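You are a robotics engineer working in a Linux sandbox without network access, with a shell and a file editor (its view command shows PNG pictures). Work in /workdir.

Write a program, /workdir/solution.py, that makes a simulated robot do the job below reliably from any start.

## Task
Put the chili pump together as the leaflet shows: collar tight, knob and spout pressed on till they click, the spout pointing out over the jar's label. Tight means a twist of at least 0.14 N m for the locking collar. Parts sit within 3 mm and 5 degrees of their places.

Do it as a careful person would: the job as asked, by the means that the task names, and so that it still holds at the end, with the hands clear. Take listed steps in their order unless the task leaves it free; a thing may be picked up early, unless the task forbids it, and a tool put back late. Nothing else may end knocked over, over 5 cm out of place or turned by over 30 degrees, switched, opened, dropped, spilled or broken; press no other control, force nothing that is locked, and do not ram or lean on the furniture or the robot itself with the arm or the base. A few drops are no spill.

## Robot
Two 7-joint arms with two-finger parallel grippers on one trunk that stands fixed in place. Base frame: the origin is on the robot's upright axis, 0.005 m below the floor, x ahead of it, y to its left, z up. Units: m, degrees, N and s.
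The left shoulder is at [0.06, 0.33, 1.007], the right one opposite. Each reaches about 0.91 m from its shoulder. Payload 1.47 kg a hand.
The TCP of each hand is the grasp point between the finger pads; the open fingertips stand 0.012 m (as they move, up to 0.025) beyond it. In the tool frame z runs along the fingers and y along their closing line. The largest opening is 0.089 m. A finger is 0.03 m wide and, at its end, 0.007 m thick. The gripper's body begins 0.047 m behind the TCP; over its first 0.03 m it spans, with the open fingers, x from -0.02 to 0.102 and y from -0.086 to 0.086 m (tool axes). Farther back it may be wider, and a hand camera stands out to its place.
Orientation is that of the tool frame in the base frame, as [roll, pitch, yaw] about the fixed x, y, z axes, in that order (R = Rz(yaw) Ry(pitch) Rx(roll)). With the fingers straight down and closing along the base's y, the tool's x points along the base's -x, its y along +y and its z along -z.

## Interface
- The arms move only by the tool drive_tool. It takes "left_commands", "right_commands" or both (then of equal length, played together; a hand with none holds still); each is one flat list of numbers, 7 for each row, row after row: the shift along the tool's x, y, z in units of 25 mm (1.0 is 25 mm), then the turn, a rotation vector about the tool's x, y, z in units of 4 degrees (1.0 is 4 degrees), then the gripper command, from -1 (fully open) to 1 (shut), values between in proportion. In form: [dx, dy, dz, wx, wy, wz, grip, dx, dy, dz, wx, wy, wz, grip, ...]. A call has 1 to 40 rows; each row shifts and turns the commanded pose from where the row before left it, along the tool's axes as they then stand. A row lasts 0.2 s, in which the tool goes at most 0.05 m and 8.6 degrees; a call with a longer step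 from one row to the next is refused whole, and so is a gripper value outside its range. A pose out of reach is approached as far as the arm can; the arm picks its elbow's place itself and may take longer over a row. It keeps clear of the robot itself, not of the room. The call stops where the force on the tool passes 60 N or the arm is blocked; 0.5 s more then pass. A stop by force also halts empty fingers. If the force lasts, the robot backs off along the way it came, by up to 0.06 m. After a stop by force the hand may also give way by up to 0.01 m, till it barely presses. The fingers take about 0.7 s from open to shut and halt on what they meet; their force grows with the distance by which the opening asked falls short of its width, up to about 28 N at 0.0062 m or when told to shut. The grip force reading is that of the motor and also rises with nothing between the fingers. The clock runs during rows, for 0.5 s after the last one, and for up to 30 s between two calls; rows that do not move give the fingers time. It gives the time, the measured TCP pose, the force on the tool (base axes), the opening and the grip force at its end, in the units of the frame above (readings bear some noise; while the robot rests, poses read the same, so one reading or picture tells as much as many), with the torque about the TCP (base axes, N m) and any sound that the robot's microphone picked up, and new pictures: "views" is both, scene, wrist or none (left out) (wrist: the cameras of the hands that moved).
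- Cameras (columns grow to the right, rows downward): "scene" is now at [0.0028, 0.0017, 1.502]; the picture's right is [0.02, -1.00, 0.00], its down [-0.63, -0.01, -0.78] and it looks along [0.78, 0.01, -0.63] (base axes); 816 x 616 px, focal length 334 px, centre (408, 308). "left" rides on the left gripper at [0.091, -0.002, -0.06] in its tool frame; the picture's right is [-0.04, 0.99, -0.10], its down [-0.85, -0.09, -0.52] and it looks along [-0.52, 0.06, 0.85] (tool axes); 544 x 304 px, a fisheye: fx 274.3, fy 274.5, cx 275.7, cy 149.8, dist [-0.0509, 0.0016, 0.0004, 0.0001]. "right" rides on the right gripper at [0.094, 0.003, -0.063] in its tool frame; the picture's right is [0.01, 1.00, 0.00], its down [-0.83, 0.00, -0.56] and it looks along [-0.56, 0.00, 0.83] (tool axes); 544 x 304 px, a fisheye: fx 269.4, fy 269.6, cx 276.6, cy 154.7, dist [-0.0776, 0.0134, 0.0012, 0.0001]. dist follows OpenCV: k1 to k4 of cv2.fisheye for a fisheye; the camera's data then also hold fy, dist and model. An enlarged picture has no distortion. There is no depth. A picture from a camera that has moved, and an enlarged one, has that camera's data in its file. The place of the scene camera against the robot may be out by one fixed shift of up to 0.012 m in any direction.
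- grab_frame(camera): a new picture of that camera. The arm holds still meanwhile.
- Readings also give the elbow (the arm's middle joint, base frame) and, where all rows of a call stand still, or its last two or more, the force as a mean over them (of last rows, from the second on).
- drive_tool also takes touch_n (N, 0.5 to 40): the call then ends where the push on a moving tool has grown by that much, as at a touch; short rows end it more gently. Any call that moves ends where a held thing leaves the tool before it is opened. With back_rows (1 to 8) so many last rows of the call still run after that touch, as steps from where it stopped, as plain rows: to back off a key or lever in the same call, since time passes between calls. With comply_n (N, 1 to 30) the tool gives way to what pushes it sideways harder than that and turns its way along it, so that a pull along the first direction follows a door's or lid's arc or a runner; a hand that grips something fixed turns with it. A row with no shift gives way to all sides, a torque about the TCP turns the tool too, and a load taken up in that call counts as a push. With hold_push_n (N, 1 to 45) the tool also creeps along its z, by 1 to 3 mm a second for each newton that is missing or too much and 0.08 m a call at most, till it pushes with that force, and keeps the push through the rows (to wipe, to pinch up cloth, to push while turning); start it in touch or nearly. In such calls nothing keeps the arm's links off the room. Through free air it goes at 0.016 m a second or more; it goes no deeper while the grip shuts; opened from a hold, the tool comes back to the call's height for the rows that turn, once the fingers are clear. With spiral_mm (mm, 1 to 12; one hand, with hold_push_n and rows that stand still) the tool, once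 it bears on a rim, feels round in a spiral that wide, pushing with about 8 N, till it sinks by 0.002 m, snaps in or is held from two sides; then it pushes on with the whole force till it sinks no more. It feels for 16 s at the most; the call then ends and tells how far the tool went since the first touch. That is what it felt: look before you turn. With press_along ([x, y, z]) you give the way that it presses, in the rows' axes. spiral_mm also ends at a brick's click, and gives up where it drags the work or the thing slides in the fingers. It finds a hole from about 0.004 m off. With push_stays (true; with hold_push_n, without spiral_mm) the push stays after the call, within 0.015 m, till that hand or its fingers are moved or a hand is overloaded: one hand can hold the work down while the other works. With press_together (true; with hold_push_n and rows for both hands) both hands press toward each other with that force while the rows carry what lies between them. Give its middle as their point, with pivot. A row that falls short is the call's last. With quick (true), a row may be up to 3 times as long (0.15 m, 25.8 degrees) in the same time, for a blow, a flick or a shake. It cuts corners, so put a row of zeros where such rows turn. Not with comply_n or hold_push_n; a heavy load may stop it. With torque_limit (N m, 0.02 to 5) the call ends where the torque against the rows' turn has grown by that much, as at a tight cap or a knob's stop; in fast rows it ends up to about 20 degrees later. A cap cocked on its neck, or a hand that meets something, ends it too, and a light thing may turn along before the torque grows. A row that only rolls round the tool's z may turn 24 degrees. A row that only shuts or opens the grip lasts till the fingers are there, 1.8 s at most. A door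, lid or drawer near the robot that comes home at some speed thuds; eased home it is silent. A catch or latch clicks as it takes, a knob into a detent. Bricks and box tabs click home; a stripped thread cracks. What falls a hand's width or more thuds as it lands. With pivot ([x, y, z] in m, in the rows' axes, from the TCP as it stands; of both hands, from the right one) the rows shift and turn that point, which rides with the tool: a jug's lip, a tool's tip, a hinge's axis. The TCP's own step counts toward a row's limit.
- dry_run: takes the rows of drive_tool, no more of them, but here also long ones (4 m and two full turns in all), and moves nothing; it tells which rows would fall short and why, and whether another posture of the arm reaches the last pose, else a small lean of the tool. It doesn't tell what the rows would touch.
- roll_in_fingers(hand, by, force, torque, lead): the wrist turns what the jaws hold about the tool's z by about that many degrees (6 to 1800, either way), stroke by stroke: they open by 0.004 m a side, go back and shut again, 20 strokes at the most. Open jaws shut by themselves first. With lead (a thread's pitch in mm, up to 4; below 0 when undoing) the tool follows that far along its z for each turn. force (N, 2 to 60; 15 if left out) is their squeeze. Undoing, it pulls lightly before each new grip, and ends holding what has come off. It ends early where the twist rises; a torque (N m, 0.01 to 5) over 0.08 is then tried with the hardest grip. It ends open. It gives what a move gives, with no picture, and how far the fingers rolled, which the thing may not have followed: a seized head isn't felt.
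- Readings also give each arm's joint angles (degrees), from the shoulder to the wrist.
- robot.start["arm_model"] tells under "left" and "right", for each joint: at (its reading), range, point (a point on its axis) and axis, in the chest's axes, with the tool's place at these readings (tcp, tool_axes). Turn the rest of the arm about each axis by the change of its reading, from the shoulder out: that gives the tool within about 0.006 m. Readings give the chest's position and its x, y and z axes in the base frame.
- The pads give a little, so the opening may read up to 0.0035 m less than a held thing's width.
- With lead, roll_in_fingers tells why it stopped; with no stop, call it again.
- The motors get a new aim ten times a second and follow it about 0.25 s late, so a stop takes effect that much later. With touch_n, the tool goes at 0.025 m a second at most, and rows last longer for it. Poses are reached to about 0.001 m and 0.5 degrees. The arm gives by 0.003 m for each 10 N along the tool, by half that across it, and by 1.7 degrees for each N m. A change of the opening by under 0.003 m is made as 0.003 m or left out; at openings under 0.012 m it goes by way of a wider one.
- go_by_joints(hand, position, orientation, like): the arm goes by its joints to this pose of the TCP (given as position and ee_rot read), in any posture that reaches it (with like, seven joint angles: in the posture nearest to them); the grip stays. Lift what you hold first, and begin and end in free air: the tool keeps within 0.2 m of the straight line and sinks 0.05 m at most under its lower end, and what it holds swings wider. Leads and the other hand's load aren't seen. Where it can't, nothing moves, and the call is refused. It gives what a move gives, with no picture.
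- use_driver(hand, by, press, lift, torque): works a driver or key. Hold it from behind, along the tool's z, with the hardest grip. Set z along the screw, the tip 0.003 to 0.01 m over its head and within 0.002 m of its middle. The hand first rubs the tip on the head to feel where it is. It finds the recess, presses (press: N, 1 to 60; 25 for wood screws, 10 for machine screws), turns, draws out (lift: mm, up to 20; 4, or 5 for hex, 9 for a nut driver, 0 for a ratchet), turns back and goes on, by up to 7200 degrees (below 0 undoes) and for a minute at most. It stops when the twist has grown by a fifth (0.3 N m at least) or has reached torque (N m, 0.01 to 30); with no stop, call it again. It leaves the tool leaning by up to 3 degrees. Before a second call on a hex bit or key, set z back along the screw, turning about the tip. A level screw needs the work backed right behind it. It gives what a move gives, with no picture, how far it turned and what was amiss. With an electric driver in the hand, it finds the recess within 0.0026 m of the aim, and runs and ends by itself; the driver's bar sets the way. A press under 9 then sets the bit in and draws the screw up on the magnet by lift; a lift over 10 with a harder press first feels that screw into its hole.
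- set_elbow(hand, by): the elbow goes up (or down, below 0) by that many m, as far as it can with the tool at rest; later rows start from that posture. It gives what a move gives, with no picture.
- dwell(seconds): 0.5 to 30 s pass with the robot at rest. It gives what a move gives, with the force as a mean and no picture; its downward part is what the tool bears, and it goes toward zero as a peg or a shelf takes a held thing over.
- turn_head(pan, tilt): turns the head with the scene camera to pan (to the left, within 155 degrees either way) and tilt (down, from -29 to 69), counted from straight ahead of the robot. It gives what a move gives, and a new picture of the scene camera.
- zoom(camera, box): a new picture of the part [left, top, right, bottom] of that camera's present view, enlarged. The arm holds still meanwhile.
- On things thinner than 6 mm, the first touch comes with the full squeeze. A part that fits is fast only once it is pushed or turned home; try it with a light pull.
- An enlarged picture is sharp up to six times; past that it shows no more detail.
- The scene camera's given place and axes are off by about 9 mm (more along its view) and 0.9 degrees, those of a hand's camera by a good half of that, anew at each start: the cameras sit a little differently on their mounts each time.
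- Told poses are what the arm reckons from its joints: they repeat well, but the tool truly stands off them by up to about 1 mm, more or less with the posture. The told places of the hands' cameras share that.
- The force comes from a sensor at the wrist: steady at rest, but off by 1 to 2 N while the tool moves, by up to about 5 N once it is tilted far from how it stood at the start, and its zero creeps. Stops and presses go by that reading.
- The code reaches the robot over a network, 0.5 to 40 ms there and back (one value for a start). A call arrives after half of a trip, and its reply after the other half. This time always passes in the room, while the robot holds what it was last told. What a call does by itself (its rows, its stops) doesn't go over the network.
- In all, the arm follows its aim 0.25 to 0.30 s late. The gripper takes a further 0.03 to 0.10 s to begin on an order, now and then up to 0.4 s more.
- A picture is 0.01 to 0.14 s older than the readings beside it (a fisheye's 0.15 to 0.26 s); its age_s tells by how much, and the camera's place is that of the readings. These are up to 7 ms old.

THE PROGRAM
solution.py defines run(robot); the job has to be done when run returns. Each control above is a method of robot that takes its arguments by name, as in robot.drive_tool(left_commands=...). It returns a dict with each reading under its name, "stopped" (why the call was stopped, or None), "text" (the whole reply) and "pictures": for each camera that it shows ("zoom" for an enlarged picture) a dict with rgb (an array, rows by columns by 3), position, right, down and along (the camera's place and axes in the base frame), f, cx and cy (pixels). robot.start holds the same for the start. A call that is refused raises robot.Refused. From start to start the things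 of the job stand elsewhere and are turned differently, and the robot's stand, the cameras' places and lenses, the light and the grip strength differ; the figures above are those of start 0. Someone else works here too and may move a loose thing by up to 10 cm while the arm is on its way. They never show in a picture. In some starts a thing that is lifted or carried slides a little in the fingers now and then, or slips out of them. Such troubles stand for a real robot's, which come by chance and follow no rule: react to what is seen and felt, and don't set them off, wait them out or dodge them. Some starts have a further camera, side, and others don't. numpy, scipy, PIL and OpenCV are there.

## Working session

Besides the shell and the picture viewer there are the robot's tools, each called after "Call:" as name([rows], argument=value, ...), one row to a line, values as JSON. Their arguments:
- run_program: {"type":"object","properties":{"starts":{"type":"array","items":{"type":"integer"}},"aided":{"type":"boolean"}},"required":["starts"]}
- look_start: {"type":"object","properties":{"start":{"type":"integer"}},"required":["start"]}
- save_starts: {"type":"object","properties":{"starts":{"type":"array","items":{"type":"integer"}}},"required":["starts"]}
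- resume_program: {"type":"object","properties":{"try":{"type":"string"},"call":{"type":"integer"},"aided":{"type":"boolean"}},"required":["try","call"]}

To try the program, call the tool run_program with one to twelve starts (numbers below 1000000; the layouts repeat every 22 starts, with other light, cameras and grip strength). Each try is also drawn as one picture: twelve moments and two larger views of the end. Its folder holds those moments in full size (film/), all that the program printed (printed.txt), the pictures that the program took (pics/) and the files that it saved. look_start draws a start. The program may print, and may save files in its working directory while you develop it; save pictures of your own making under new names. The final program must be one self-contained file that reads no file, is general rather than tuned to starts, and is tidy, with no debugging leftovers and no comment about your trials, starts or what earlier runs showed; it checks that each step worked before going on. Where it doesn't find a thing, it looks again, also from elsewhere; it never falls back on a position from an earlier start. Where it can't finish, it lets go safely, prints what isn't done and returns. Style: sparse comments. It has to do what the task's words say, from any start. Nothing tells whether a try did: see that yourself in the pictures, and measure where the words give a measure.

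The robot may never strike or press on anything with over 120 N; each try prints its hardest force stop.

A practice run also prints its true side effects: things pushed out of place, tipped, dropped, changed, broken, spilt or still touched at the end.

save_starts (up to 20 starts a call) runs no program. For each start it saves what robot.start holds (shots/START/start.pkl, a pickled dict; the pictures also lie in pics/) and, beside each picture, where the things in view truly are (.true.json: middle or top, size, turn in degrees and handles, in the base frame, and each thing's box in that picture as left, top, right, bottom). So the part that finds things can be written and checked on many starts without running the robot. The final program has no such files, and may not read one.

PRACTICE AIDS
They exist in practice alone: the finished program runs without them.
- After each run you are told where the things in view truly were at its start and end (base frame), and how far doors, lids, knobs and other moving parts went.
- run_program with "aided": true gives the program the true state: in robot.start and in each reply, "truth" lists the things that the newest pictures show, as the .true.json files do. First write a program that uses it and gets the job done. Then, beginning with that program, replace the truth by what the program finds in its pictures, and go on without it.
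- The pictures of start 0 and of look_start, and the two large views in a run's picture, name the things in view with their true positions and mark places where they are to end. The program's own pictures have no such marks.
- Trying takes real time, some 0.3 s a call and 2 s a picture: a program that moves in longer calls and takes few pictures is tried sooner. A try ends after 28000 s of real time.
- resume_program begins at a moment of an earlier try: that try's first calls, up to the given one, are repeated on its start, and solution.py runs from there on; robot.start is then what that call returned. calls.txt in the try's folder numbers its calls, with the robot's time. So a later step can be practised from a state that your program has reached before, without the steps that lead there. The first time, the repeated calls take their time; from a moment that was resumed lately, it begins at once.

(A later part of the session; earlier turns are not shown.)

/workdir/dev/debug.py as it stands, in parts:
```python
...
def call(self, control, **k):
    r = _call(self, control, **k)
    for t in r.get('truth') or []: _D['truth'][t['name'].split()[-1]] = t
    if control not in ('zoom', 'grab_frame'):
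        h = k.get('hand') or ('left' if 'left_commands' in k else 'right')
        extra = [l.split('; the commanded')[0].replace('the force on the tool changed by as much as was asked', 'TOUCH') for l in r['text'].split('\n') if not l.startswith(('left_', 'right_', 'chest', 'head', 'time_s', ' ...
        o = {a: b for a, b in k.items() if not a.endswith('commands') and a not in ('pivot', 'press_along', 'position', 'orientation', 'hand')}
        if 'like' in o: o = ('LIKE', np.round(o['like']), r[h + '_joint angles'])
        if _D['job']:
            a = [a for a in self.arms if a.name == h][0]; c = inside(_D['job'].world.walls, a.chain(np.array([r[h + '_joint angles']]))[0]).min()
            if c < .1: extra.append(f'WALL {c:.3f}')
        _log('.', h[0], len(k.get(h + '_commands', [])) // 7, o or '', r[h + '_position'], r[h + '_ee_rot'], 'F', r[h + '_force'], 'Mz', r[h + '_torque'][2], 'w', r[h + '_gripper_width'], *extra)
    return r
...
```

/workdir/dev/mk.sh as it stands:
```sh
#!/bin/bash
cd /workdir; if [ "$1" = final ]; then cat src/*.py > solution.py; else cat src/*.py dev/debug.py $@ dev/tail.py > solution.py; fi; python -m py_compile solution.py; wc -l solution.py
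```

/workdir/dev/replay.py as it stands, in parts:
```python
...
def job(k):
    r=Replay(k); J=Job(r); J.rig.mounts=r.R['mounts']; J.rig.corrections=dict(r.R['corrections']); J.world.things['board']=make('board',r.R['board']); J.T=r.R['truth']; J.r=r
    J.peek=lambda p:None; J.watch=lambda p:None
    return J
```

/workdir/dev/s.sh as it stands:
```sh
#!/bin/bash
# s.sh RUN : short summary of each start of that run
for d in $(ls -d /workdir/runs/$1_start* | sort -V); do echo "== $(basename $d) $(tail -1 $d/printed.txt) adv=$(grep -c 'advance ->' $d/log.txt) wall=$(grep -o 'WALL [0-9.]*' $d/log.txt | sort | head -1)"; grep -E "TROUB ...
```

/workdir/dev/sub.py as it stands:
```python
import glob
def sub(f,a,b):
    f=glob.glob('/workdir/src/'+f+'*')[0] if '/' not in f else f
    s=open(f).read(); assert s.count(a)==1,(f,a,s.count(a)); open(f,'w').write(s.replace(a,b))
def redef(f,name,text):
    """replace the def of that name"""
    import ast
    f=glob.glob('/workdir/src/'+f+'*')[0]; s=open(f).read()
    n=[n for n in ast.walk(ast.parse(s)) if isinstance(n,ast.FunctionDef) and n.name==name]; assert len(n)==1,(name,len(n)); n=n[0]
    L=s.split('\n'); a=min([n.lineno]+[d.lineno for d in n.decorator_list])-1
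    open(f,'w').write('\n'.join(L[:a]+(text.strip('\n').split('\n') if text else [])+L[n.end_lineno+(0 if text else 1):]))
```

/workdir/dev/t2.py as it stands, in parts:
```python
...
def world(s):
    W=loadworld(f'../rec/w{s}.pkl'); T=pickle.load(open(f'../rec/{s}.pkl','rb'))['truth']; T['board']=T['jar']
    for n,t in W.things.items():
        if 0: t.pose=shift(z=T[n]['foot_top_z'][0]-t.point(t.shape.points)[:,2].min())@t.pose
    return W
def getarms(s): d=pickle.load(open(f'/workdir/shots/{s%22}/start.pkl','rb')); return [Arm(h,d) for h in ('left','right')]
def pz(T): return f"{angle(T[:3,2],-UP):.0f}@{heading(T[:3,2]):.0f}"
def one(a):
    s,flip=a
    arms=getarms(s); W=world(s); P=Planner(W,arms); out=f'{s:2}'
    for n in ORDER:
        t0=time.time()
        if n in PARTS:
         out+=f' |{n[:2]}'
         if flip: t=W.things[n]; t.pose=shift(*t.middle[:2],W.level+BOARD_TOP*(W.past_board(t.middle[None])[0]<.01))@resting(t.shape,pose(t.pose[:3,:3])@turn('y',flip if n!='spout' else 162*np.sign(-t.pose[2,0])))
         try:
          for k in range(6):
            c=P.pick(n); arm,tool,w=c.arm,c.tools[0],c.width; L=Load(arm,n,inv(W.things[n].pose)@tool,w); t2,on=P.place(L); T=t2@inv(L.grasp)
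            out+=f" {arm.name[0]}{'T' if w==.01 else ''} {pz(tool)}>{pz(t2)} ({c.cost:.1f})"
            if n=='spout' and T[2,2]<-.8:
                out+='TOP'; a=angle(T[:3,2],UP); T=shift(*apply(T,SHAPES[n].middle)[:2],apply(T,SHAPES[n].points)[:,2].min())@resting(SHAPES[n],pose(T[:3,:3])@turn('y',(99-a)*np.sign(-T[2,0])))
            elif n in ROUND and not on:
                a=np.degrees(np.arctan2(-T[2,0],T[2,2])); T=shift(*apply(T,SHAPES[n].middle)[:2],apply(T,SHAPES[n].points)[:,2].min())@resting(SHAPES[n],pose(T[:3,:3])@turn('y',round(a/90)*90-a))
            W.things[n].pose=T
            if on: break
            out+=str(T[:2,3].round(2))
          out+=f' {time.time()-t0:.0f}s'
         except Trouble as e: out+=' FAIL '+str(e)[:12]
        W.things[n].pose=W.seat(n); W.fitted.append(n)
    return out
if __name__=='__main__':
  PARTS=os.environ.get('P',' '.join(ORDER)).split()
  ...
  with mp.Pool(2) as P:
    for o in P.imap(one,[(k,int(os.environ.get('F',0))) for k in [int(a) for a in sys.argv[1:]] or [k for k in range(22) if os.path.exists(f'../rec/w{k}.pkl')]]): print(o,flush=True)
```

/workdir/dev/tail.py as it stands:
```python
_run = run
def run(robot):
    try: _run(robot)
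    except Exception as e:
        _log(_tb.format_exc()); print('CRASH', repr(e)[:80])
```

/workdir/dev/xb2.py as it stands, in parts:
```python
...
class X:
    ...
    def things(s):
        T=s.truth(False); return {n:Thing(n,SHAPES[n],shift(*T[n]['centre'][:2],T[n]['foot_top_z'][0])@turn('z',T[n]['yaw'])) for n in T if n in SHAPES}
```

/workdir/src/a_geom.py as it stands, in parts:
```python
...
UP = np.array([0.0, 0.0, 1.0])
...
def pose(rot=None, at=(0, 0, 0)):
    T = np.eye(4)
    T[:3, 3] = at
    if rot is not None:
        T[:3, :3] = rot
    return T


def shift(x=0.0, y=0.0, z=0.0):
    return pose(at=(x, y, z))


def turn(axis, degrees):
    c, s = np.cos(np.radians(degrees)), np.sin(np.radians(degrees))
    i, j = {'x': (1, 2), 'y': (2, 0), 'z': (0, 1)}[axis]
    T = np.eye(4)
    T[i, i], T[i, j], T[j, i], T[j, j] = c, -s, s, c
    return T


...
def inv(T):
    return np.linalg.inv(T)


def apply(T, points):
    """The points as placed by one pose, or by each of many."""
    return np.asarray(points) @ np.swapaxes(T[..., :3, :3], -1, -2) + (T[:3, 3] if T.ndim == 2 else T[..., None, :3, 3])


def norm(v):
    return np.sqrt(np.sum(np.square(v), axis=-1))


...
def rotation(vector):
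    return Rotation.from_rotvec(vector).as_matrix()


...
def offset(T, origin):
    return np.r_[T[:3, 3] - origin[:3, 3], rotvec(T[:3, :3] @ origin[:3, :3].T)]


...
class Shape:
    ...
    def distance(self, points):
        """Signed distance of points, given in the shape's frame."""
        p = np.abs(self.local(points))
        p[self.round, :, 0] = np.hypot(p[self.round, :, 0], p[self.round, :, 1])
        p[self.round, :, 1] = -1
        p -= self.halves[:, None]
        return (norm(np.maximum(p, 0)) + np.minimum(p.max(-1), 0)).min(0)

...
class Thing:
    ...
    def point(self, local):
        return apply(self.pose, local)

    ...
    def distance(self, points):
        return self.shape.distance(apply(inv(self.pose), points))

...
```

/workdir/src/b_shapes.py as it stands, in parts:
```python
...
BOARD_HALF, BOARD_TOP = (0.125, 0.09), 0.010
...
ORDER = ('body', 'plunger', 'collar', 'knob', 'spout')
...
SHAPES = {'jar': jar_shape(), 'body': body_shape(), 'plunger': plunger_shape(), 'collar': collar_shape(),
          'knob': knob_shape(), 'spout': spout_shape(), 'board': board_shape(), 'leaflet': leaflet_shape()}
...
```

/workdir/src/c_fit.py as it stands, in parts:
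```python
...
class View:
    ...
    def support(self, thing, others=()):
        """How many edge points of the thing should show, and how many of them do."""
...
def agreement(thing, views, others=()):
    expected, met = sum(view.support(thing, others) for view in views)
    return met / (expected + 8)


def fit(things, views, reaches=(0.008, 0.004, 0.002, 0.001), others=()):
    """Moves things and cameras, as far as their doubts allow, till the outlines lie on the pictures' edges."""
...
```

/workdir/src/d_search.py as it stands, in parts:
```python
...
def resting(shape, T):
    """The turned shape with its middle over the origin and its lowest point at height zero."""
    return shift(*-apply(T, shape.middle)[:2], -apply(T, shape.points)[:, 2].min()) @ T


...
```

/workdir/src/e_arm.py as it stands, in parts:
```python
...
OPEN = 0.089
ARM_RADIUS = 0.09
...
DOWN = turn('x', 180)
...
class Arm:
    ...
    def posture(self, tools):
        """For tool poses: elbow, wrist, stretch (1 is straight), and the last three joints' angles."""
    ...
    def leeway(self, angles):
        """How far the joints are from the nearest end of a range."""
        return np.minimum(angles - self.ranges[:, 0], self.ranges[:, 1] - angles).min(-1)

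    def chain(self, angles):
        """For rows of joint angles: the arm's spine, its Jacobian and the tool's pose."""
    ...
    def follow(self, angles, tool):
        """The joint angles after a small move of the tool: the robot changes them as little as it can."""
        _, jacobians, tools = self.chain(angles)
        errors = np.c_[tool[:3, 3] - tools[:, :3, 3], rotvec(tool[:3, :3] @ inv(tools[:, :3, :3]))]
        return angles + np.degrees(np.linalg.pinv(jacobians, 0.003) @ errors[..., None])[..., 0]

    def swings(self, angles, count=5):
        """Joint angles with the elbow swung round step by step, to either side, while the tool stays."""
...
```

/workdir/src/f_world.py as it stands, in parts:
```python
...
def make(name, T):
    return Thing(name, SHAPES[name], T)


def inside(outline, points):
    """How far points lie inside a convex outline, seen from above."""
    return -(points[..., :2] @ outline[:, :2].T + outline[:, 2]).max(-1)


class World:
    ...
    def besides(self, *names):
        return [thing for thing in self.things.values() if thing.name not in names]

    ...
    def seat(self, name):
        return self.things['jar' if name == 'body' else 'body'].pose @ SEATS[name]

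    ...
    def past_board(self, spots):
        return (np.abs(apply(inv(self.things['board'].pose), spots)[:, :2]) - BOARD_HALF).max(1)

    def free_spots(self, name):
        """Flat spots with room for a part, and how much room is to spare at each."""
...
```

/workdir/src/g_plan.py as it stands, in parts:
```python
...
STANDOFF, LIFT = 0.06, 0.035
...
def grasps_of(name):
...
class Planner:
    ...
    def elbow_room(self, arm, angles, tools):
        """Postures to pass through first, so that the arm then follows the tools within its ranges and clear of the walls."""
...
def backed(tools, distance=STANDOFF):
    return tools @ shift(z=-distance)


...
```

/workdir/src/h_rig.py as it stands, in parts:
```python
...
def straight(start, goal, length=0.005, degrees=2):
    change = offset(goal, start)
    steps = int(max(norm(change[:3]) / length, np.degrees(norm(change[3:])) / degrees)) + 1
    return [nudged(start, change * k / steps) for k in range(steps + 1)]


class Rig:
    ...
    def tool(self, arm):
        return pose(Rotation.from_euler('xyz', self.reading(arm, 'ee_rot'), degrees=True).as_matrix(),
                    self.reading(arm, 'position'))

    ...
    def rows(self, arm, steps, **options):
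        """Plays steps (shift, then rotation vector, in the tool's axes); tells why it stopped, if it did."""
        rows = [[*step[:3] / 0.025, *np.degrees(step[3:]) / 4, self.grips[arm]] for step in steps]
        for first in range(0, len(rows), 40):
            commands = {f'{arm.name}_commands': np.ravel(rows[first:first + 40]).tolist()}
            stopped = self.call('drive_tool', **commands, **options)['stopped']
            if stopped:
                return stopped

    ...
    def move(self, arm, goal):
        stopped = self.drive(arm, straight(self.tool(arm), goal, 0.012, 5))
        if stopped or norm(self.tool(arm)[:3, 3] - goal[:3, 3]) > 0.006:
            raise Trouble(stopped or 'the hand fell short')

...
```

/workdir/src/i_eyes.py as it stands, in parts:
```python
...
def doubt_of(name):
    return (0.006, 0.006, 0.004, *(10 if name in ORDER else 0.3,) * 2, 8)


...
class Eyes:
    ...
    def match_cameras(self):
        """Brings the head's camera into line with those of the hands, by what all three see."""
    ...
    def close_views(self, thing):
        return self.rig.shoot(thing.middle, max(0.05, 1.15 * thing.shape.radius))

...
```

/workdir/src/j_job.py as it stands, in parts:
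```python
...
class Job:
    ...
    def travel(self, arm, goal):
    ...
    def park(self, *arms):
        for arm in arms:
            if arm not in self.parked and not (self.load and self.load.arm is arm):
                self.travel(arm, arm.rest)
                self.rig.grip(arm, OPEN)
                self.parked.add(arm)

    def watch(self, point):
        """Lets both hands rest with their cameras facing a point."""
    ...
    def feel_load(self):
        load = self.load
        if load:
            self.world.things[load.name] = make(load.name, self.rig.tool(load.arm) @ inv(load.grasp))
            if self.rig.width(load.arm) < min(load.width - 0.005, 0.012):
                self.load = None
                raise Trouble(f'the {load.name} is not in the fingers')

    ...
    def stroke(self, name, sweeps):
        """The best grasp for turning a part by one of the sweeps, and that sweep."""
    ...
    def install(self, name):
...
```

```bash
cd /workdir/dev && cat > t5.py <<'E'
# kinematic dry run of the whole job on recorded worlds
from t2 import *
class Fake:
    class Refused(Exception): pass
    def __init__(s,k):
        s.start=pickle.load(open(f'/workdir/shots/{k}/start.pkl','rb')); s.arms={a.name:a for a in getarms(k)}
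        s.q={n:np.array(s.start[n+'_joint angles'],float) for n in s.arms}; s.T={n:a.chain(s.q[n][None])[2][0] for n,a in s.arms.items()}; s.w={n:OPEN for n in s.arms}; s.hold=0; s.log=[]
    def rep(s):
        r=dict(text='',stopped=None)
        for n,a in s.arms.items():
            T=a.chain(s.q[n][None])[2][0]; r.update({n+'_position':T[:3,3],n+'_ee_rot':Rotation.from_matrix(T[:3,:3]).as_euler('xyz',True),n+'_joint angles':s.q[n],n+'_gripper_width':s.w[n]})
        return r
    def go_by_joints(s,hand,like,**k): s.q[hand]=np.array(like); return s.rep()
    def drive_tool(s,**k):
        n='left' if 'left_commands' in k else 'right'; a=s.arms[n]; worst=0
        for r in np.reshape(k[n+'_commands'],(-1,7)):
            G=s.T[n]@pose(rotation(np.radians(r[3:6]*4)),r[:3]*.025)
            for T in straight(s.T[n],G,.01,3)[1:]:
                for i in range(25):
                    q=a.follow(s.q[n][None],T)[0]; s.q[n]=np.clip(q,*a.ranges.T)
                    if (q==s.q[n]).all(): break
            s.T[n]=G; s.w[n]=max((1-r[6])/2*OPEN,s.hold); worst=max(worst,norm(offset(G,a.chain(s.q[n][None])[2][0])*[1,1,1,.1,.1,.1]))
        if worst>.004: s.log.append(f'LAG{worst*1000:.0f}')
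        return s.rep()
def one(a):
    k,flip=a; R=Fake(k); J=Job(R); W=J.world; W0=world(k); t0=time.time(); log=R.log; rig=J.rig
    for arm in rig.arms: J.parked.discard(arm); J.park(arm)
    W.things,W.table,W.walls=W0.things,W0.table,W0.walls; rng=np.random.default_rng(k+100*SEED)
    if SEED:
        for n in ('jar',*PARTS):
            for _ in range(50):
                t=W.things[n]; u=make(n,shift(*rng.uniform(-.07,.07,2))@shift(*t.middle)@turn('z',rng.uniform(-1,1)*(25 if n=='jar' else 180))@shift(*-t.middle)@t.pose); p=u.point(u.shape.points); pb=W.past_board(p[p[:,2]<p[:,2].min()+.012])
                u.pose=shift(z=W.level+BOARD_TOP*(pb<0).any()-p[:,2].min())@u.pose; p=u.point(u.shape.points)
                if ((pb<0).all() or (pb>0).all()) and min(o.distance(p).min() for o in W.besides(n))>-.0005 and min(o.distance(p).min() for o in W.besides(n,'board'))>.01 and inside(W.table,p).min()>.01: W.things[n]=u; break
    J.watch((W.things['jar'].middle+W.things['board'].middle)/2+.04*UP)
    J.find=lambda n:0; J.find_pump=lambda:0; J.eyes.confirm=lambda n:True; J.eyes.compare=lambda *a:[1]; J.look_at_load=J.feel_load
    co=J.close_on
    def close_on(arm,tool,w): R.hold=w; co(arm,tool,w)
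    J.close_on=close_on
    def align(h): J.feel_load(); return W.seat(J.load.name)@J.load.grasp
    def sink(home): rig.move(J.load.arm,home); rig.clicked=J.load.name=='spout'; log.append('>'+pz(home)); return True
    def bear(*a): rig.clicked=True
    def set_down(tool):
        L=J.load; n=L.name; J.travel(L.arm,shift(z=LIFT)@tool); rig.move(L.arm,tool); T=tool@inv(L.grasp); log.append(str(T[:2,3].round(2)))
        a=np.degrees(np.arctan2(-T[2,0],T[2,2])); d=(99*np.sign(a) if n=='spout' else round(a/90)*90)-a
        if abs(d)>30: log.append('TOP')
        L.grasp=inv(shift(*apply(T,SHAPES[n].middle)[:2],W.level+BOARD_TOP*(W.past_board(apply(T,SHAPES[n].middle)[None])[0]<0))@resting(SHAPES[n],pose(T[:3,:3])@turn('y',d)))@rig.tool(L.arm); return True
    def tighten():
        arm,g,w,sw=J.stroke('collar',{-165:0,-105:.4,-60:1,-30:3}); J.travel(arm,backed(W.things['collar'].pose@g)); J.tight=True; log.append(f'{arm.name[0]}{sw}')
    J.align,J.sink,J.bear,J.set_down,J.tighten=align,sink,bear,set_down,tighten; adv=J.advance; lf=J.lift
    def lift(): log.append(J.load.arm.name[0]+pz(rig.tool(J.load.arm))); lf()
    def advance(n):
        try: R.hold=0; return adv(n)
        except Trouble as e: log.append('!'+str(e)[:22].upper()); assert sum(l[0]=='!' for l in log)<4; raise
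    J.advance,J.lift=advance,lift
    for n in ORDER:
        if n in PARTS:
            log.append('|'+n[:2])
            if flip: t=W.things[n]; sp=W.free_spots(n)[0]; sp=sp[norm(sp-t.middle).argmin()]; t.pose=shift(*sp)@resting(t.shape,turn('z',rng.uniform(0,360))@turn('y',flip))
            try: J.install(n); continue
            except (Trouble,AssertionError): log.append('FAIL'); break
        W.things[n].pose=W.seat(n); W.fitted.append(n)
    else:
        try: J.park(*rig.arms)
        except Trouble: log.append('NOPARK')
    return f'{k:2} '+' '.join(log)+f' {time.time()-t0:.0f}s'
if __name__=='__main__':
  PARTS=os.environ.get('P',' '.join(ORDER)).split(); SEED=int(os.environ.get('S',0))
  for n in PARTS: grasps_of(n)
  import multiprocessing as mp
  with mp.Pool(2) as P:
    for o in P.imap(one,[(k,int(os.environ.get('F',0))) for k in [int(a) for a in sys.argv[1:]] or [k for k in range(22) if os.path.exists(f'../rec/w{k}.pkl')]]): print(o,flush=True)
E
timeout 570 python t5.py 8 7 2>&1 | tail -20
```

```text
 8 |bo l0@27 >0@-120 |pl l0@-96 >0@-120 |co l6@17 >20@31 l-165 |kn l0@-97 >0@-120 |sp l39@-89 >60@17 22s
 7 |bo l10@-74 >10@46 |pl r20@45 >20@31 |co r10@31 >30@15 l-165 |kn l20@-45 >20@-15 |sp r15@105 [ 0.66 -0.43] r49@-90 >50@45 36s
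```

```bash
cd /workdir/dev && timeout 575 python t5.py 2>&1 | tail -22; ./mk.sh
```

```text
 0 |bo l10@-91 >10@116 |pl l20@-30 >20@-18 |co l10@-15 >10@-18 l-165 |kn r30@75 >30@41 |sp r10@57 [0.64 0.01] l29@30 >70@-64 35s
 1 |bo l20@-86 >20@-26 |pl l20@-30 >20@-11 |co l0@-55 >0@141 l-165 |kn r60@-76 !NO HAND CAN BRING THE  !NO HAND CAN BRING THE  !NO HAND CAN BRING THE  !NO HAND CAN BRING THE  FAIL 50s
 2 |bo l10@72 >10@-62 |pl l30@-15 >30@5 |co l10@-30 >10@-10 l-165 |kn l10@-0 >10@-10 |sp r16@88 [ 0.65 -0.38] r31@-105 [ 0.7  -0.41] TOP r9@90 [ 0.69 -0.03] l29@15 >70@-40 58s
 3 |bo r10@67 >10@100 |pl r10@-0 >10@25 |co r0@103 >0@-145 l-165 |kn r0@-96 >0@-145 |sp r6@66 [ 0.61 -0.16] l29@0 >70@-80 42s
 4 |bo l40@26 >40@-43 |pl r30@-30 >30@32 |co r30@-30 >30@32 l-165 |kn r30@60 >30@32 |sp r22@81 [ 0.72 -0.06] l29@0 >70@-43 28s
 5 |bo l20@-86 >20@31 |pl l20@-30 >20@-8 |co l0@-110 >0@15 l-165 |kn l20@-60 >20@-8 |sp r30@78 [ 0.65 -0.42] TOP r1@-75 [ 0.58 -0.42] r29@-150 >70@-8 58s
 6 |bo l10@-73 >10@28 |pl l20@-30 >20@-18 |co r30@60 >30@42 l-165 |kn l0@-106 >0@132 |sp r23@103 [ 0.69 -0.42] r29@-75 >70@27 30s
 7 |bo l10@-74 >10@46 |pl r20@45 >20@31 |co r10@31 >30@15 l-165 |kn l20@-45 >20@-15 |sp r15@105 [ 0.66 -0.43] r49@-90 >50@45 35s
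 8 |bo l0@27 >0@-120 |pl l0@-96 >0@-120 |co l6@17 >20@31 l-165 |kn l0@-97 >0@-120 |sp l39@-89 >60@17 21s
 9 |bo l20@-55 [0.79 0.37] l20@75 >20@-60 |pl l30@-30 >30@-30 |co l20@-30 >20@-15 l-105 |kn l20@-30 >20@-15 |sp r1@152 [ 0.67 -0.43] r31@-105 [ 0.71 -0.45] TOP r1@-75 [ 0.68 -0.1 ] l29@-75 >70@-60 57s
10 |bo l20@-26 >20@66 |pl l30@-30 >30@-39 |co l0@-110 >0@116 l-165 |kn l20@-45 >20@-9 |sp r10@130 [ 0.66 -0.43] r31@-105 [ 0.67 -0.31] TOP r29@-120 >70@66 42s
11 |bo r20@95 >20@-35 |pl r10@-15 >10@36 |co l10@-15 >10@-25 l-165 |kn r10@60 >10@36 |sp r2@-46 [ 0.72 -0.14] r49@75 >50@126 34s
12 |bo l10@-97 >10@64 |pl l20@-30 >20@-12 |co l10@-45 >10@-12 l-165 |kn l28@-15 >30@3 |sp r2@-66 [ 0.71 -0.32] r29@-75 >70@63 27s
13 |bo r0@-5 >0@-97 |pl r10@15 >10@36 |co r0@91 >0@-97 l-165 |kn r0@102 >0@-97 |sp r16@78 [ 0.61 -0.09] l29@30 >70@-53 37s
14 |bo l20@-96 >20@-28 |pl l20@-30 >20@-13 |co l10@-75 >10@-13 l-105 |kn l20@-15 >20@-13 |sp r2@72 [0.62 0.04] l29@60 >70@-28 25s
15 |bo r21@10 >20@82 |pl r10@0 >10@38 |co r10@-45 >10@38 l-165 |kn r10@60 >10@38 |sp r8@50 [ 0.73 -0.17] l49@-0 >50@-98 26s
16 |bo l20@-72 >20@-110 |pl r20@15 >20@41 |co r20@-45 >20@41 l-165 |kn r20@45 >20@41 |sp r31@-15 [ 0.64 -0.09] r21@-75 [ 0.75 -0.35] TOP r15@-10 [ 0.77 -0.39] r29@-60 >70@70 61s
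17 |bo l0@-33 >0@174 |pl l0@-106 >0@174 |co l0@-112 >0@174 l-165 |kn l0@-96 >0@174 |sp l17@56 [0.63 0.48] l49@-45 >50@-89 32s
18 |bo r24@40 [ 0.69 -0.37] r40@85 >40@67 |pl l30@-30 >30@-48 |co r30@-30 >30@42 l-165 |kn l10@-15 >10@-17 |sp LAG312 r21@24 [ 0.67 -0.01] l29@30 >70@-93 43s
19 |bo l10@-2 [0.66 0.36] l10@-90 >10@28 |pl l20@-45 >20@-18 |co l10@-45 >10@-18 l-165 |kn l10@-75 >10@-18 |sp r33@24 [ 0.69 -0.3 ] TOP r49@-90 >50@27 56s
21 |bo l10@47 >10@-21 |pl l10@-30 >10@-21 |co l0@-110 >0@110 l-165 |kn r30@60 >30@39 |sp l39@-72 >60@-22 13s
2115 solution.py
```

```bash
cd /workdir/dev && cat > /tmp/f.py <<'E'
import sys; sys.path.insert(0,'/workdir/dev')
import t5
from t5 import *
print(world(1).things['knob'].pose)
t5.PARTS=['body','plunger','collar','knob']; t5.SEED=0
d=Fake.drive_tool
def dt(s,**k):
    n=list(k)[0].split('_')[0]; q=s.q[n].copy(); m=len(s.log); r=d(s,**k)
    if len(k[n+'_commands'])>100: print(n,q.round(),s.q[n].round(),s.log[m:])
    return r
Fake.drive_tool=dt
print(t5.one((18,0)))
E
python /tmp/f.py | tail -32
```

```text
[[-0.9993 -0.     -0.0365  0.5859]
 [ 0.0001  1.     -0.0014 -0.1399]
 [ 0.0365 -0.0014 -0.9993  0.7621]
 [ 0.      0.      0.      1.    ]]
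left [  39.  -26.   -7.  118.   -3.   87. -147.] [ -6. -35.  13. 120.   7.  94.  12.] []
left [ -6. -35.  13. 120.   7.  94.  12.] [-45. -42.  26. 118.  17. 101. 118.] []
right [-44. -15.   3. 124.   1.  71. 139.] [-26. -37.  16. 118.   9.  98. 128.] []
right [-18. -50.  -3. 134.  25.  84. 102.] [ 22.  43.  20.  54. -12.  60. -31.] []
right [ 22.  43.  20.  54. -12.  60. -31.] [ 22.  49.  19.  63. -15.  46. -35.] []
right [ 24.  60.  18.  52. -16.  45. -35.] [-26.  62.  64.  95.   3.  11. -69.] []
right [-23.  58.  60.  94.  18.  12. -80.] [-81. -64.  68. 110.  47.  40.  12.] []
right [-81. -64.  68. 110.  47.  40.  12.] [-124.  -94.   81.   73.   38.   84.   79.] []
right [-131. -107.   57.   61.   60.  102.   76.] [-142.  -77.   75.   75.   80.  108.  -80.] []
right [-142.  -77.   75.   75.   80.  108.  -80.] [-163.  -67.   98.   72.   95.  119. -131.] []
right [-166. -105.   53.   82.  162.  146. -106.] [-122.  -96.   44.   67.  155.  106.  -48.] []
right [-122.  -96.   44.   59.  156.   97.  -42.] [-117. -108.   48.   68.  159.   92.  -47.] []
right [-114. -110.   48.   80.  158.  101.  -49.] [-112.  -86.   28.  127.   81.  147.   37.] []
right [-112.  -86.   28.  127.   81.  147.   37.] [-124.  -76.   24.  125.   62.  148.   48.] []
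left [-22. -53.   0. 136.  27.  83. 103.] [ 18.  46.  29.  67. -33.  44.  22.] []
left [34. 55.  3. 59. -8. 36. 10.] [ -9.  11.  17. 104.  23.  45. -54.] []
left [-11.   7.  17. 110.  26.  44. -59.] [-40. -53.   9. 135.  36.  89.  91.] []
right [-97. -65.  25. 128.  56. 126.  63.] [ -98. -103.   79.  106.   96.   74.    9.] []
right [-103. -105.   82.  101.   99.   71.    9.] [-115.  -79.   74.   43.  105.   81.  -20.] []
right [-103.  -82.   75.   64.  105.   81.  -29.] [-86. -64.  26. 130.  57. 119.  64.] []
left [-26. -53.   2. 136.  29.  84. 101.] [ -8.  33.  30.  73. -16.  78.  93.] []
left [ -8.  33.  30.  73. -16.  78.  93.] [ 21.  56.  39.  67. -42.  61.  48.] []
left [ 36.  54.  13.  66. -19.  53.  38.] [ 1. 19. 13. 90. -4. 62. -3.] []
left [ 5. 30. 11. 66. -5. 84. 15.] [-17. -53.  -3. 137.  23.  81. 106.] []
18 |bo r24@40 [ 0.69 -0.37] r40@85 >40@67 |pl l30@-30 >30@-48 |co r30@-30 >30@42 l-165 |kn l10@-15 >10@-17 30s
```

```bash
cd /workdir/dev && cat > /tmp/e.py <<'E'
import sys; sys.path.insert(0,'/workdir/dev')
from sub import *
redef('g','elbow_room','''    def elbow_room(self, arm, angles, tools):
        """Postures to pass through first, so that the arm then follows the tools within its ranges and clear of the walls."""
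        track = [arm.swings(angles).reshape(-1, 7)]
        for tool in tools[::2]:
            track.append(arm.follow(track[-1], tool))
        spines = arm.chain(np.vstack(track))[0].reshape(len(track), -1, 2, 6, 3)
        track = np.reshape(track, (len(track), -1, 2, 7))
        rooms, leeways = inside(self.world.walls, spines).min(-1) - ARM_RADIUS, arm.leeway(track)
        fine = (rooms > min(rooms[0, 0, 0] - 0.003, 0)) & (leeways > -8)
        possible = np.logical_and.accumulate(fine[0] & (leeways[0] >= min(leeways[0, 0, 0], 7))) & fine.all(0)
        excesses = [norm(spines[-1, :, :, 2] - arm.posture(tools[-1])[0]) / 0.14, np.abs(track[-1, :, :, 2]) / 60, (15 - leeways[-1]) / 6]
        cost = (0.3 * np.arange(len(possible))[:, None] + (np.maximum(excesses, 0) ** 2).sum(0)
                + (np.maximum(0.05 - rooms, 0) ** 2).mean(0) / 0.02 ** 2)
        steps, side = np.unravel_index(np.where(possible, cost, np.inf).argmin(), cost.shape)
        return track[0, 1:steps + 1, side] if possible.any() else None
''')
E
python /tmp/e.py; cat > /tmp/f.py <<'E'
import sys; sys.path.insert(0,'/workdir/dev')
import t5
from t5 import *
t5.PARTS=list(ORDER); t5.SEED=0; W=world(18)
d=Fake.drive_tool
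def dt(s,**k):
    n=list(k)[0].split('_')[0]; q=s.q[n].copy(); m=len(s.log); r=d(s,**k); sp=s.arms[n].chain(s.q[n][None])[0][0]
    if len(k[n+'_commands'])>100 and n=='right': print(n,q.round(),s.q[n].round(),sp[2].round(2),inside(W.walls,sp).round(2),s.log[m:])
    return r
Fake.drive_tool=dt
print(t5.one((18,0)))
E
python /tmp/f.py | tail -22;  cat > x7.py <<'E'
from replay import *
ks=[k for k in range(22) if k!=20]
def one(k):
    J=job(k); J.eyes.match_cameras(); W=J.world; o=f'{k}'
    for n,T in pickle.load(open(f'../rec/w{k}.pkl','rb'))['things'].items(): W.things[n]=make(n,T)
    for n in ('collar','knob'):
        t=W.things[n]; fl=lambda T:T @ shift(z=2 * t.shape.halves[0, 2]) @ DOWN
        if t.pose[2,2]<0: t.pose=fl(t.pose)
        views=J.eyes.close_views(t); t.doubt=doubt_of(n); fit([t],views,CLOSING_IN,W.besides(n)); u=make(n,fl(t.pose))
        d=sum(v.support(u,W.besides(n))-v.support(t,W.besides(n)) for v in views); o+=f' {n[:2]} {agreement(t,views,W.besides(n)):.2f} {d@(-.5,1):.0f}'
    return o
import multiprocessing as mp
cv2.setNumThreads(1)
with mp.Pool(2) as P: print(' | '.join(P.map(one,ks)))
E
python x7.py
```

```text
right [-44. -15.   3. 124.   1.  71. 139.] [-26. -37.  16. 118.   9.  98. 128.] [-0.06 -0.26  1.27] [0.3  0.37 0.36 0.38 0.33 0.32] []
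right [-18. -50.  -3. 134.  25.  84. 102.] [ 22.  43.  20.  54. -12.  60. -31.] [ 0.27 -0.22  1.19] [0.3  0.39 0.42 0.41 0.63 0.6 ] []
right [ 22.  43.  20.  54. -12.  60. -31.] [ 22.  49.  19.  63. -15.  46. -35.] [ 0.29 -0.22  1.16] [0.3  0.39 0.42 0.42 0.65 0.59] []
right [ 24.  60.  18.  52. -16.  45. -35.] [-26.  62.  64.  95.   3.  11. -69.] [ 0.32 -0.4   1.12] [0.3  0.2  0.24 0.22 0.49 0.55] []
right [-23.  58.  60.  94.  18.  12. -80.] [-81. -64.  68. 110.  47.  40.  12.] [ 0.07 -0.07  1.15] [0.3  0.56 0.56 0.62 0.53 0.5 ] []
right [-81. -64.  68. 110.  47.  40.  12.] [-124.  -94.   81.   73.   38.   84.   79.] [ 0.27 -0.12  0.99] [0.3  0.55 0.53 0.6  0.53 0.43] []
right [-131. -107.   57.   61.   60.  102.   76.] [-142.  -77.   75.   75.   80.  108.  -80.] [ 0.31 -0.19  1.09] [0.3  0.49 0.45 0.51 0.32 0.28] []
right [-142.  -77.   75.   75.   80.  108.  -80.] [-163.  -67.   98.   72.   95.  119. -131.] [ 0.34 -0.3   1.11] [0.3  0.39 0.35 0.39 0.13 0.15] []
right [-156.  -76.   87.   77.  107.  124. -128.] [-111.  -75.   78.   64.  117.   89.  -61.] [ 0.21 -0.09  1.1 ] [0.3  0.57 0.55 0.62 0.65 0.61] []
right [-113.  -78.   79.   56.  119.   83.  -54.] [-108.  -86.   84.   65.  124.   77.  -62.] [ 0.2  -0.07  1.03] [0.3  0.58 0.57 0.65 0.71 0.62] []
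right [-112.  -51.  130.   75.   79.   51.  -71.] [-52. -53.  28. 132.  54.  92.  58.] [-0.05 -0.15  1.22] [0.3  0.47 0.47 0.5  0.34 0.35] []
right [-52. -53.  28. 132.  54.  92.  58.] [-62. -54.  17. 131.  45. 103.  80.] [-0.02 -0.14  1.22] [0.3  0.5  0.48 0.51 0.27 0.26] []
right [-18. -50.  -3. 134.  25.  84. 102.] [ -1.  29.  21. 108. -58.  37.  92.] [ 0.24 -0.31  1.24] [0.3  0.3  0.33 0.34 0.46 0.51] []
right [ -1.  35.  19. 103. -61.  35.  92.] [ 23.  57.  46.  45. -44.  59.  14.] [ 0.29 -0.19  1.13] [0.3  0.41 0.45 0.43 0.71 0.64] []
right [ 13.  50.  48.  66. -45.  49.  20.] [-41. -51.  12. 134.  39.  91.  86.] [-0.08 -0.19  1.23] [0.3  0.44 0.43 0.44 0.28 0.28] []
right [-43. -51.   9. 133.  37.  94.  89.] [-10.  57.  32.  64. -28.  46.  57.] [ 0.33 -0.35  1.13] [0.3  0.27 0.3  0.27 0.41 0.45] []
right [ 5. 62.  7. 54. -1. 43. 44.] [ 3. 49. 27. 78. -5. 50. -7.] [ 0.31 -0.29  1.16] [0.3  0.33 0.35 0.35 0.53 0.57] []
right [ 1. 46. 28. 79. -5. 52. -8.] [-23. -38.  13. 130.  32.  77.  73.] [-0.07 -0.27  1.27] [0.3  0.36 0.36 0.37 0.31 0.33] []
right [-23. -38.  13. 130.  32.  77.  73.] [-33. -50.   4. 134.  32.  89.  95.] [-0.1  -0.22  1.23] [0.3  0.41 0.4  0.4  0.25 0.26] []
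18 |bo r24@40 [ 0.69 -0.37] r40@85 >40@67 |pl l30@-30 >30@-48 |co r30@-30 >30@42 l-165 |kn l10@-15 >10@-17 |sp r21@24 [ 0.67 -0.01] l29@30 >70@-93 50s
0 co 0.91 -96 kn 0.80 -22 | 1 co 0.96 -98 kn 0.86 -19 | 2 co 0.97 -98 kn 0.91 -18 | 3 co 0.98 -98 kn 0.93 -24 | 4 co 0.97 -98 kn 0.88 -23 | 5 co 0.95 -96 kn 0.86 -24 | 6 co 0.95 -65 kn 0.92 -20 | 7 co 0.48 -56 kn 0.75 -18 | 8 co 0.91 -88 kn 0.80 -14 | 9 co 0.97 -98 kn 0.75 -21 | 10 co 0.94 -100 kn 0.92 -20 | 11 co 0.92 -100 kn 0.83 -25 | 12 co 0.97 -97 kn 0.85 -16 | 13 co 0.94 -54 kn 0.93 -13 | 14 co 0.98 -96 kn 0.89 -18 | 15 co 0.96 -98 kn 0.89 -23 | 16 co 0.94 -97 kn 0.88 -8 | 17 co 0.94 -100 kn 0.61 -2 | 18 co 0.70 -77 kn 0.69 -13 | 19 co 0.97 -95 kn 0.88 -22 | 21 co 0.96 -96 kn 0.85 -16
```

```bash
cd /workdir/dev && cat > /tmp/f.py <<'E'
import sys; sys.path.insert(0,'/workdir/dev')
from replay import *
for k in range(22):
    if k==20: continue
    w=pickle.load(open(f'/workdir/rec/w{k}.pkl','rb'))
    for n in ('collar','knob'):
        if w['things'][n][2,2]<0: w['things'][n]=w['things'][n]@ shift(z=2 * SHAPES[n].halves[0, 2]) @ DOWN; print(k,n)
    pickle.dump(w,open(f'/workdir/rec/w{k}.pkl','wb'))
E
python /tmp/f.py; ./mk.sh; (P=knob F=180 python t5.py 0 3 8 12 > /tmp/o1 2>&1; P=collar F=180 python t5.py 0 3 8 12 > /tmp/o2 2>&1; P="plunger collar knob" F=90 python t5.py 0 3 8 12 > /tmp/o3 2>&1; P="body" F=80 python t5.py 0 3 8 12 > /tmp/o4 2>&1 ) > /dev/null 2>&1 &
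```

```text
1 knob
2116 solution.py
```

Call:
run_program(starts=[2], aided=true)

```text
start 2: the program ran to its end; ended at 720 s after 608 calls; force stops 0; side effects: none; picture: runs/035_start2/film.png
truly, at the start (base frame, m): pump jar middle [0.688, 0.164, 0.808], turned -40.0 degrees; pump body middle [0.66, 0.007, 0.837], turned 94.0 degrees; pump plunger middle [0.718, -0.089, 0.806], turned 130.0 degrees; locking collar middle [0.628, -0.095, 0.765], turned 15.0 degrees; plunger knob middle [0.553, -0.007, 0.757], turned 130.0 degrees; pump spout middle [0.705, -0.184, 0.764], turned -92.0 degrees
truly, at the end (base frame, m): pump jar middle [0.697, 0.151, 0.808], turned -49.0 degrees; pump body middle [0.697, 0.152, 0.844], turned -49.0 degrees; pump plunger middle [0.715, 0.168, 0.925], turned 142.0 degrees; locking collar middle [0.716, 0.168, 0.92], turned 26.0 degrees; plunger knob middle [0.715, 0.168, 0.974], turned 127.0 degrees; pump spout middle [0.647, 0.11, 0.911], turned -50.0 degrees
The pump is put together.
```

```bash
cd /workdir; dev/s.sh 035; grep -E 'bear|hold_push|advance ->|press' runs/035_start2/log.txt | awk '/advance -> .*plunger.*True/{exit} 1' | cut -c1-150 | sed -E 's/ +/ /g'; grep 'check -> body' runs/035_start2/log.txt | awk '{print $1,$6,$7,$8,$(NF-4)}' | tr '\n' ';'; cat /tmp/o[1-4]
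```

```text
== 035_start2 The pump is put together. adv=16 wall=WALL 0.033
 118.8 advance -> ('body', False, array([0.0005, 0.0004, 0.063 , 0.0994])) 4.9s
 118.8 advance -> ('body', True, array([ 0.0005, -0.0004, 0.2422, -0.2298])) 0.6s
 148.2 bear 
 150.8 . l 10 {'hold_push_n': 13} [0.6957, 0.1849, 1.0163] [179.9, -21.4, -10.6] F [-0.1, 0.1, 10.8] Mz 0.01 w 0.008
 153.4 . l 10 {'hold_push_n': 21} [0.6959, 0.1839, 1.0134] [-179.5, -21.5, -10.8] F [1.1, 0.1, 19.1] Mz -0.02 w 0.008
 156.0 . l 10 {'hold_push_n': 29} [0.6943, 0.1846, 0.9866] [-179.9, -21.0, -10.4] F [-0.7, 0.8, 23.6] Mz -0.01 w 0.008
 158.5 . l 10 {'hold_push_n': 29} [0.6939, 0.184, 0.9731] [-179.5, -20.8, -10.6] F [-0.1, 0.8, 23.8] Mz 0.01 w 0.008
 161.1 . l 10 {'hold_push_n': 29} [0.6942, 0.1844, 0.9584] [-179.8, -20.3, -10.5] F [-0.5, 1.1, 23.8] Mz 0.0 w 0.008
 162.8 . l 6 {'hold_push_n': 1} [0.6921, 0.185, 0.9582] [-179.8, -20.3, -10.5] F [1.0, -1.2, 2.3] Mz 0.02 w 0.008
 165.9 advance -> ('plunger', False, array([ 0.0028, -0.0121, 0.0682, 0. ])) 1.5s
 165.9 press 
 174.8 bear 
 177.4 . l 10 {'hold_push_n': 13} [0.7001, 0.1829, 1.0094] [179.7, -8.0, 0.1] F [0.9, 0.0, 12.5] Mz 0.01 w 0.0
 179.9 . l 10 {'hold_push_n': 21} [0.7008, 0.183, 1.0075] [179.9, -8.2, 0.3] F [0.3, 0.2, 20.9] Mz 0.01 w 0.0
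 182.5 . l 10 {'hold_push_n': 29} [0.7009, 0.1833, 0.9988] [179.7, -7.7, -0.1] F [-0.9, 1.2, 28.8] Mz 0.03 w 0.0
 184.2 . l 6 {'hold_push_n': np.float64(1.2)} [0.696, 0.1833, 0.9986] [-180.0, -7.0, 0.4] F [1.3, 0.2, 1.9] Mz 0.02 w 0.0
 186.0 advance -> ('plunger', False, array([0.0008, 0.0112, 2.5074, 0. ])) 1.3s
44.5 [0.6611 0.0057 0.7553] 94.0;57.1 [0.661 0.0056 0.7551] 94.0;79.6 [0.6605 0.0063 0.7534] 94.0;118.8 [0.6879 0.1637 0.7614] -41.0;118.8 [0.6879 0.1638 0.7616] -41.0;165.9 [0.687 0.1641 0.7609] -40.0;186.0 [0.6873 0.1642 0.7621] -40.0;186.0 [0.6872 0.1643 0.762 -40.0;228.1 [0.6869 0.1641 0.7625] -40.0;242.0 [0.6868 0.1635 0.7609] -40.0;263.7 [0.6878 0.1625 0.761 -40.0;283.1 [0.688 0.1602 0.7611] -41.0;301.2 [0.6885 0.1586 0.7615] -42.0;318.4 [0.6903 0.1567 0.7612] -43.0;336.6 [0.6917 0.1548 0.7615] -44.0;353.7 [0.6921 0.1526 0.7613] -45.0;366.1 [0.6959 0.1523 0.761 -45.0;391.2 [0.6951 0.1518 0.761 -50.0;391.2 [0.6951 0.1517 0.761 -50.0;427.0 [0.6956 0.1525 0.7618] -50.0;451.8 [0.6968 0.1524 0.7623] -50.0;451.8 [0.6968 0.1524 0.7622] -50.0;514.8 [0.6973 0.1507 0.7627] -50.0;565.6 [0.6973 0.1506 0.7624] -50.0;638.8 [0.6977 0.151 0.7625] -50.0;687.9 [0.6984 0.1508 0.7617] -50.0;709.5 [0.6985 0.1503 0.7617] -49.0;719.1 [0.6983 0.1503 0.7619] -49.0; 0 |kn r60@109 !NO HAND CAN BRING THE  !NO HAND CAN BRING THE  !NO HAND CAN BRING THE  !NO HAND CAN BRING THE  FAIL 36s
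 3 |kn r60@-89 !NO HAND CAN BRING THE  !NO HAND CAN BRING THE  !NO HAND CAN BRING THE  !NO HAND CAN BRING THE  FAIL 37s
 8 |kn r60@-32 !NO HAND CAN BRING THE  !NO HAND CAN BRING THE  !NO HAND CAN BRING THE  !NO HAND CAN BRING THE  FAIL 28s
12 |kn r50@-30 !NO HAND CAN BRING THE  !NO HAND CAN BRING THE  !NO HAND CAN BRING THE  !NO HAND CAN BRING THE  FAIL 36s
 0 |co r60@-26 !NO HAND CAN BRING THE  !NO HAND CAN BRING THE  !NO HAND CAN BRING THE  !NO HAND CAN BRING THE  FAIL 39s
 3 |co r50@-74 !NO HAND CAN BRING THE  !NO HAND CAN BRING THE  !NO HAND CAN BRING THE  !NO HAND CAN BRING THE  FAIL 45s
 8 |co l40@43 !NO HAND CAN BRING THE  !NO HAND CAN BRING THE  !NO HAND CAN BRING THE  !NO HAND CAN BRING THE  FAIL 36s
12 |co r50@-45 !NO HAND CAN BRING THE  !NO HAND CAN BRING THE  !NO HAND CAN BRING THE  !NO HAND CAN BRING THE  FAIL 44s
 0 |pl r20@49 >70@101 |co l40@-83 >50@-109 l-165 |kn r20@-165 >70@101 14s
 3 |pl r10@-149 >80@115 |co l40@-95 >50@55 l-165 |kn r30@108 >60@115 26s
 8 |pl l20@-62 >70@122 |co l10@-5 [0.73 0.2 ] l30@-90 >60@122 l-165 |kn l40@-65 >50@122 29s
12 |pl l20@-90 >70@63 |co r30@161 >60@78 l-165 |kn r15@-22 [ 0.67 -0.34] r30@90 >60@78 30s
 0 |bo !NO HAND CAN BRING THE  !NO HAND CAN BRING THE  !NO HAND CAN BRING THE  !NO HAND CAN BRING THE  FAIL 45s
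 3 |bo !NO HAND CAN BRING THE  !NO HAND CAN BRING THE  !NO HAND CAN BRING THE  !NO HAND CAN BRING THE  FAIL 50s
 8 |bo !NO HAND CAN BRING THE  !NO HAND CAN BRING THE  !NO HAND CAN BRING THE  !NO HAND CAN BRING THE  FAIL 30s
12 |bo !NO HAND CAN BRING THE  !NO HAND CAN BRING THE  !NO HAND CAN BRING THE  !NO HAND CAN BRING THE  FAIL 33s
```

```bash
cd /workdir; for s in 3 4; do grep -B9 -A3 'is not in the fingers' runs/034_start$s/log.txt | cut -c1-190 | sed -E 's/ +/ /g'; done; ls -ld --time-style=full-iso runs/034_start*/calls.txt runs/034_start0/solution.py runs/033*/calls.txt | cut -c30-
```

```text
 525.5 . r 13 {'touch_n': 5} [0.5798, -0.3836, 0.7764] [-177.2, -9.1, 53.4] F [-0.7, -0.5, -1.1] Mz -0.01 w 0.0336
 526.7 . r 2 [0.5798, -0.3836, 0.7766] [-177.2, -9.1, 53.4] F [-0.5, -0.7, -0.8] Mz -0.01 w 0.0219
 528.4 . r 6 [0.5801, -0.3838, 0.8115] [-177.1, -9.1, 53.4] F [-0.7, -0.4, -1.6] Mz -0.02 w 0.0219
 528.4 look_at_load -> 0.69 [ 0.5882 -0.3715 0.7979] lean 109.3@-127 x@-119.0 err [-0. 0.8 -0.5] true yaw -118.0 tilt 109 d060 0.1s
 528.4 place w060
 528.4 place -> ('[ 0.5862 -0.1558 0.7827] lean 178.8@179 x@15.0', np.False_) 7.5s
 528.4 set_down 
 528.4 travel right [ 0.5862 -0.1558 0.8177] lean 178.8@179 x@15.0
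 539.2 . r 23 [0.5833, -0.2436, 0.8501] [-177.3, -2.3, 29.9] F [-0.6, -0.5, -1.4] Mz 0.0 w 0.0 stopped in row 13 (right hand): the held thing left the tool
 539.2 TROUBLE in travel the spout is not in the fingers
 539.2 let_go 
 539.2 advance spout
 539.2 check -> body 0.87 [0.6198 0.0169 0.7562] lean 0.0@-60 x@100.7 err [ 0.8 -0.1 -0.8] true yaw 101.0 tilt 0 d061 0.1s
--
 613.5 . r 4 [0.5726, -0.5068, 0.8019] [-176.7, 29.4, -44.5] F [-1.2, -0.2, -2.4] Mz -0.08 w 0.0339
 616.7 . r 13 {'touch_n': 5} [0.5635, -0.492, 0.7716] [-176.7, 29.3, -43.9] F [-1.5, 0.0, -2.3] Mz -0.09 w 0.0339
 617.8 . r 2 [0.5635, -0.4931, 0.7716] [-176.6, 29.3, -43.9] F [-1.2, 0.0, -2.3] Mz -0.08 w 0.0219
 619.6 . r 6 [0.5638, -0.4925, 0.807] [-176.6, 29.3, -43.9] F [-1.4, 0.2, -2.6] Mz -0.07 w 0.0219
 619.6 look_at_load -> 0.63 [ 0.5477 -0.4745 0.7886] lean 98.8@-46 x@124.9 err [-0.9 1.1 -0.9] true yaw 126.0 tilt 99 d072 0.1s
 619.6 place w072
 619.6 place -> ('[0.6584 0.0017 0.8941] lean 110.5@102 x@104.3', np.True_) 0.0s
 619.6 travel right [0.6584 0.0017 1.0141] lean 110.5@102 x@104.3
 623.5 . r 40 [0.5909, -0.3432, 0.8695] [-142.9, 16.3, 5.3] F [-1.5, 0.0, -2.4] Mz -0.13 w 0.0 stopped in row 17 (right hand): the held thing left the tool
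 623.5 TROUBLE in travel the spout is not in the fingers
 623.5 let_go 
 623.5 advance spout
 623.5 check -> body 0.76 [0.6163 0.0189 0.756 ] lean 0.0@170 x@100.3 err [-2.7 1.9 -1. ] true yaw 101.0 tilt 0 d073 0.2s
 195.3 sink 
 196.6 . l 32 {'touch_n': 3.5} [0.6994, 0.1384, 0.9549] [179.8, -39.7, -44.3] F [-0.3, -1.2, -4.2] Mz -0.18 w 0.0287 stopped in row 4 (left hand): TOUCH
 197.8 . l 32 {'touch_n': 3.5} [0.6994, 0.1383, 0.9548] [179.9, -39.7, -44.3] F [-0.5, -1.0, -4.0] Mz -0.17 w 0.0287 stopped in row 4 (left hand): TOUCH
 208.8 . l 6 {'hold_push_n': 8, 'spiral_mm': 3} [0.7016, 0.1373, 0.9476] [-179.8, -39.5, -42.5] F [1.4, 1.2, -2.9] Mz -0.11 w 0.028 the left tool went since the first touch: [0.0026, -0.0
 209.9 . l 28 {'touch_n': 3.5} [0.7016, 0.1373, 0.9476] [-179.8, -39.6, -42.5] F [0.7, 0.6, -3.3] Mz -0.03 w 0.028 stopped in row 3 (left hand): TOUCH
 211.1 . l 28 {'touch_n': 3.5} [0.7017, 0.1372, 0.9476] [-179.8, -39.5, -42.5] F [0.1, 0.5, -4.3] Mz -0.06 w 0.028 stopped in row 3 (left hand): TOUCH
 218.1 . l 6 {'hold_push_n': 8, 'spiral_mm': 3} [0.7058, 0.1339, 0.9499] [179.8, -39.7, -42.5] F [0.3, 0.5, 0.3] Mz -0.06 w 0.0 the left tool went since the first touch: [0.0037, -0.0033,
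 219.4 . l 29 {'touch_n': 3.5} [0.7062, 0.1341, 0.9498] [179.8, -39.7, -42.5] F [0.6, 0.4, 0.7] Mz -0.06 w 0.0 stopped in row 4 (left hand): TOUCH
 220.5 . l 29 {'touch_n': 3.5} [0.706, 0.1342, 0.9498] [179.8, -39.7, -42.5] F [0.6, 0.2, 0.8] Mz -0.05 w 0.0 stopped in row 3 (left hand): TOUCH
 220.5 TROUBLE in sink the body is not in the fingers
 220.5 let_go 
 220.5 advance body
 220.5 check -> jar 0.69 [0.7254 0.1655 0.7389] lean 0.0@-127 x@136.4 err [ 6.4 3.5 -3.9] true yaw 136.0 tilt 0 d024 0.1s
00 1970-01-01 00:00:00.000000000 +0000 runs/033_start5/calls.txt
78 1970-01-01 00:00:00.000000000 +0000 runs/034_start0/calls.txt
73 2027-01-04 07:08:57.906466238 +0000 runs/034_start0/solution.py
29 1970-01-01 00:00:00.000000000 +0000 runs/034_start1/calls.txt
64 1970-01-01 00:00:00.000000000 +0000 runs/034_start2/calls.txt
17 1970-01-01 00:00:00.000000000 +0000 runs/034_start3/calls.txt
11 1970-01-01 00:00:00.000000000 +0000 runs/034_start4/calls.txt
28 1970-01-01 00:00:00.000000000 +0000 runs/034_start6/calls.txt
67 1970-01-01 00:00:00.000000000 +0000 runs/034_start7/calls.txt
04 1970-01-01 00:00:00.000000000 +0000 runs/034_start8/calls.txt
```

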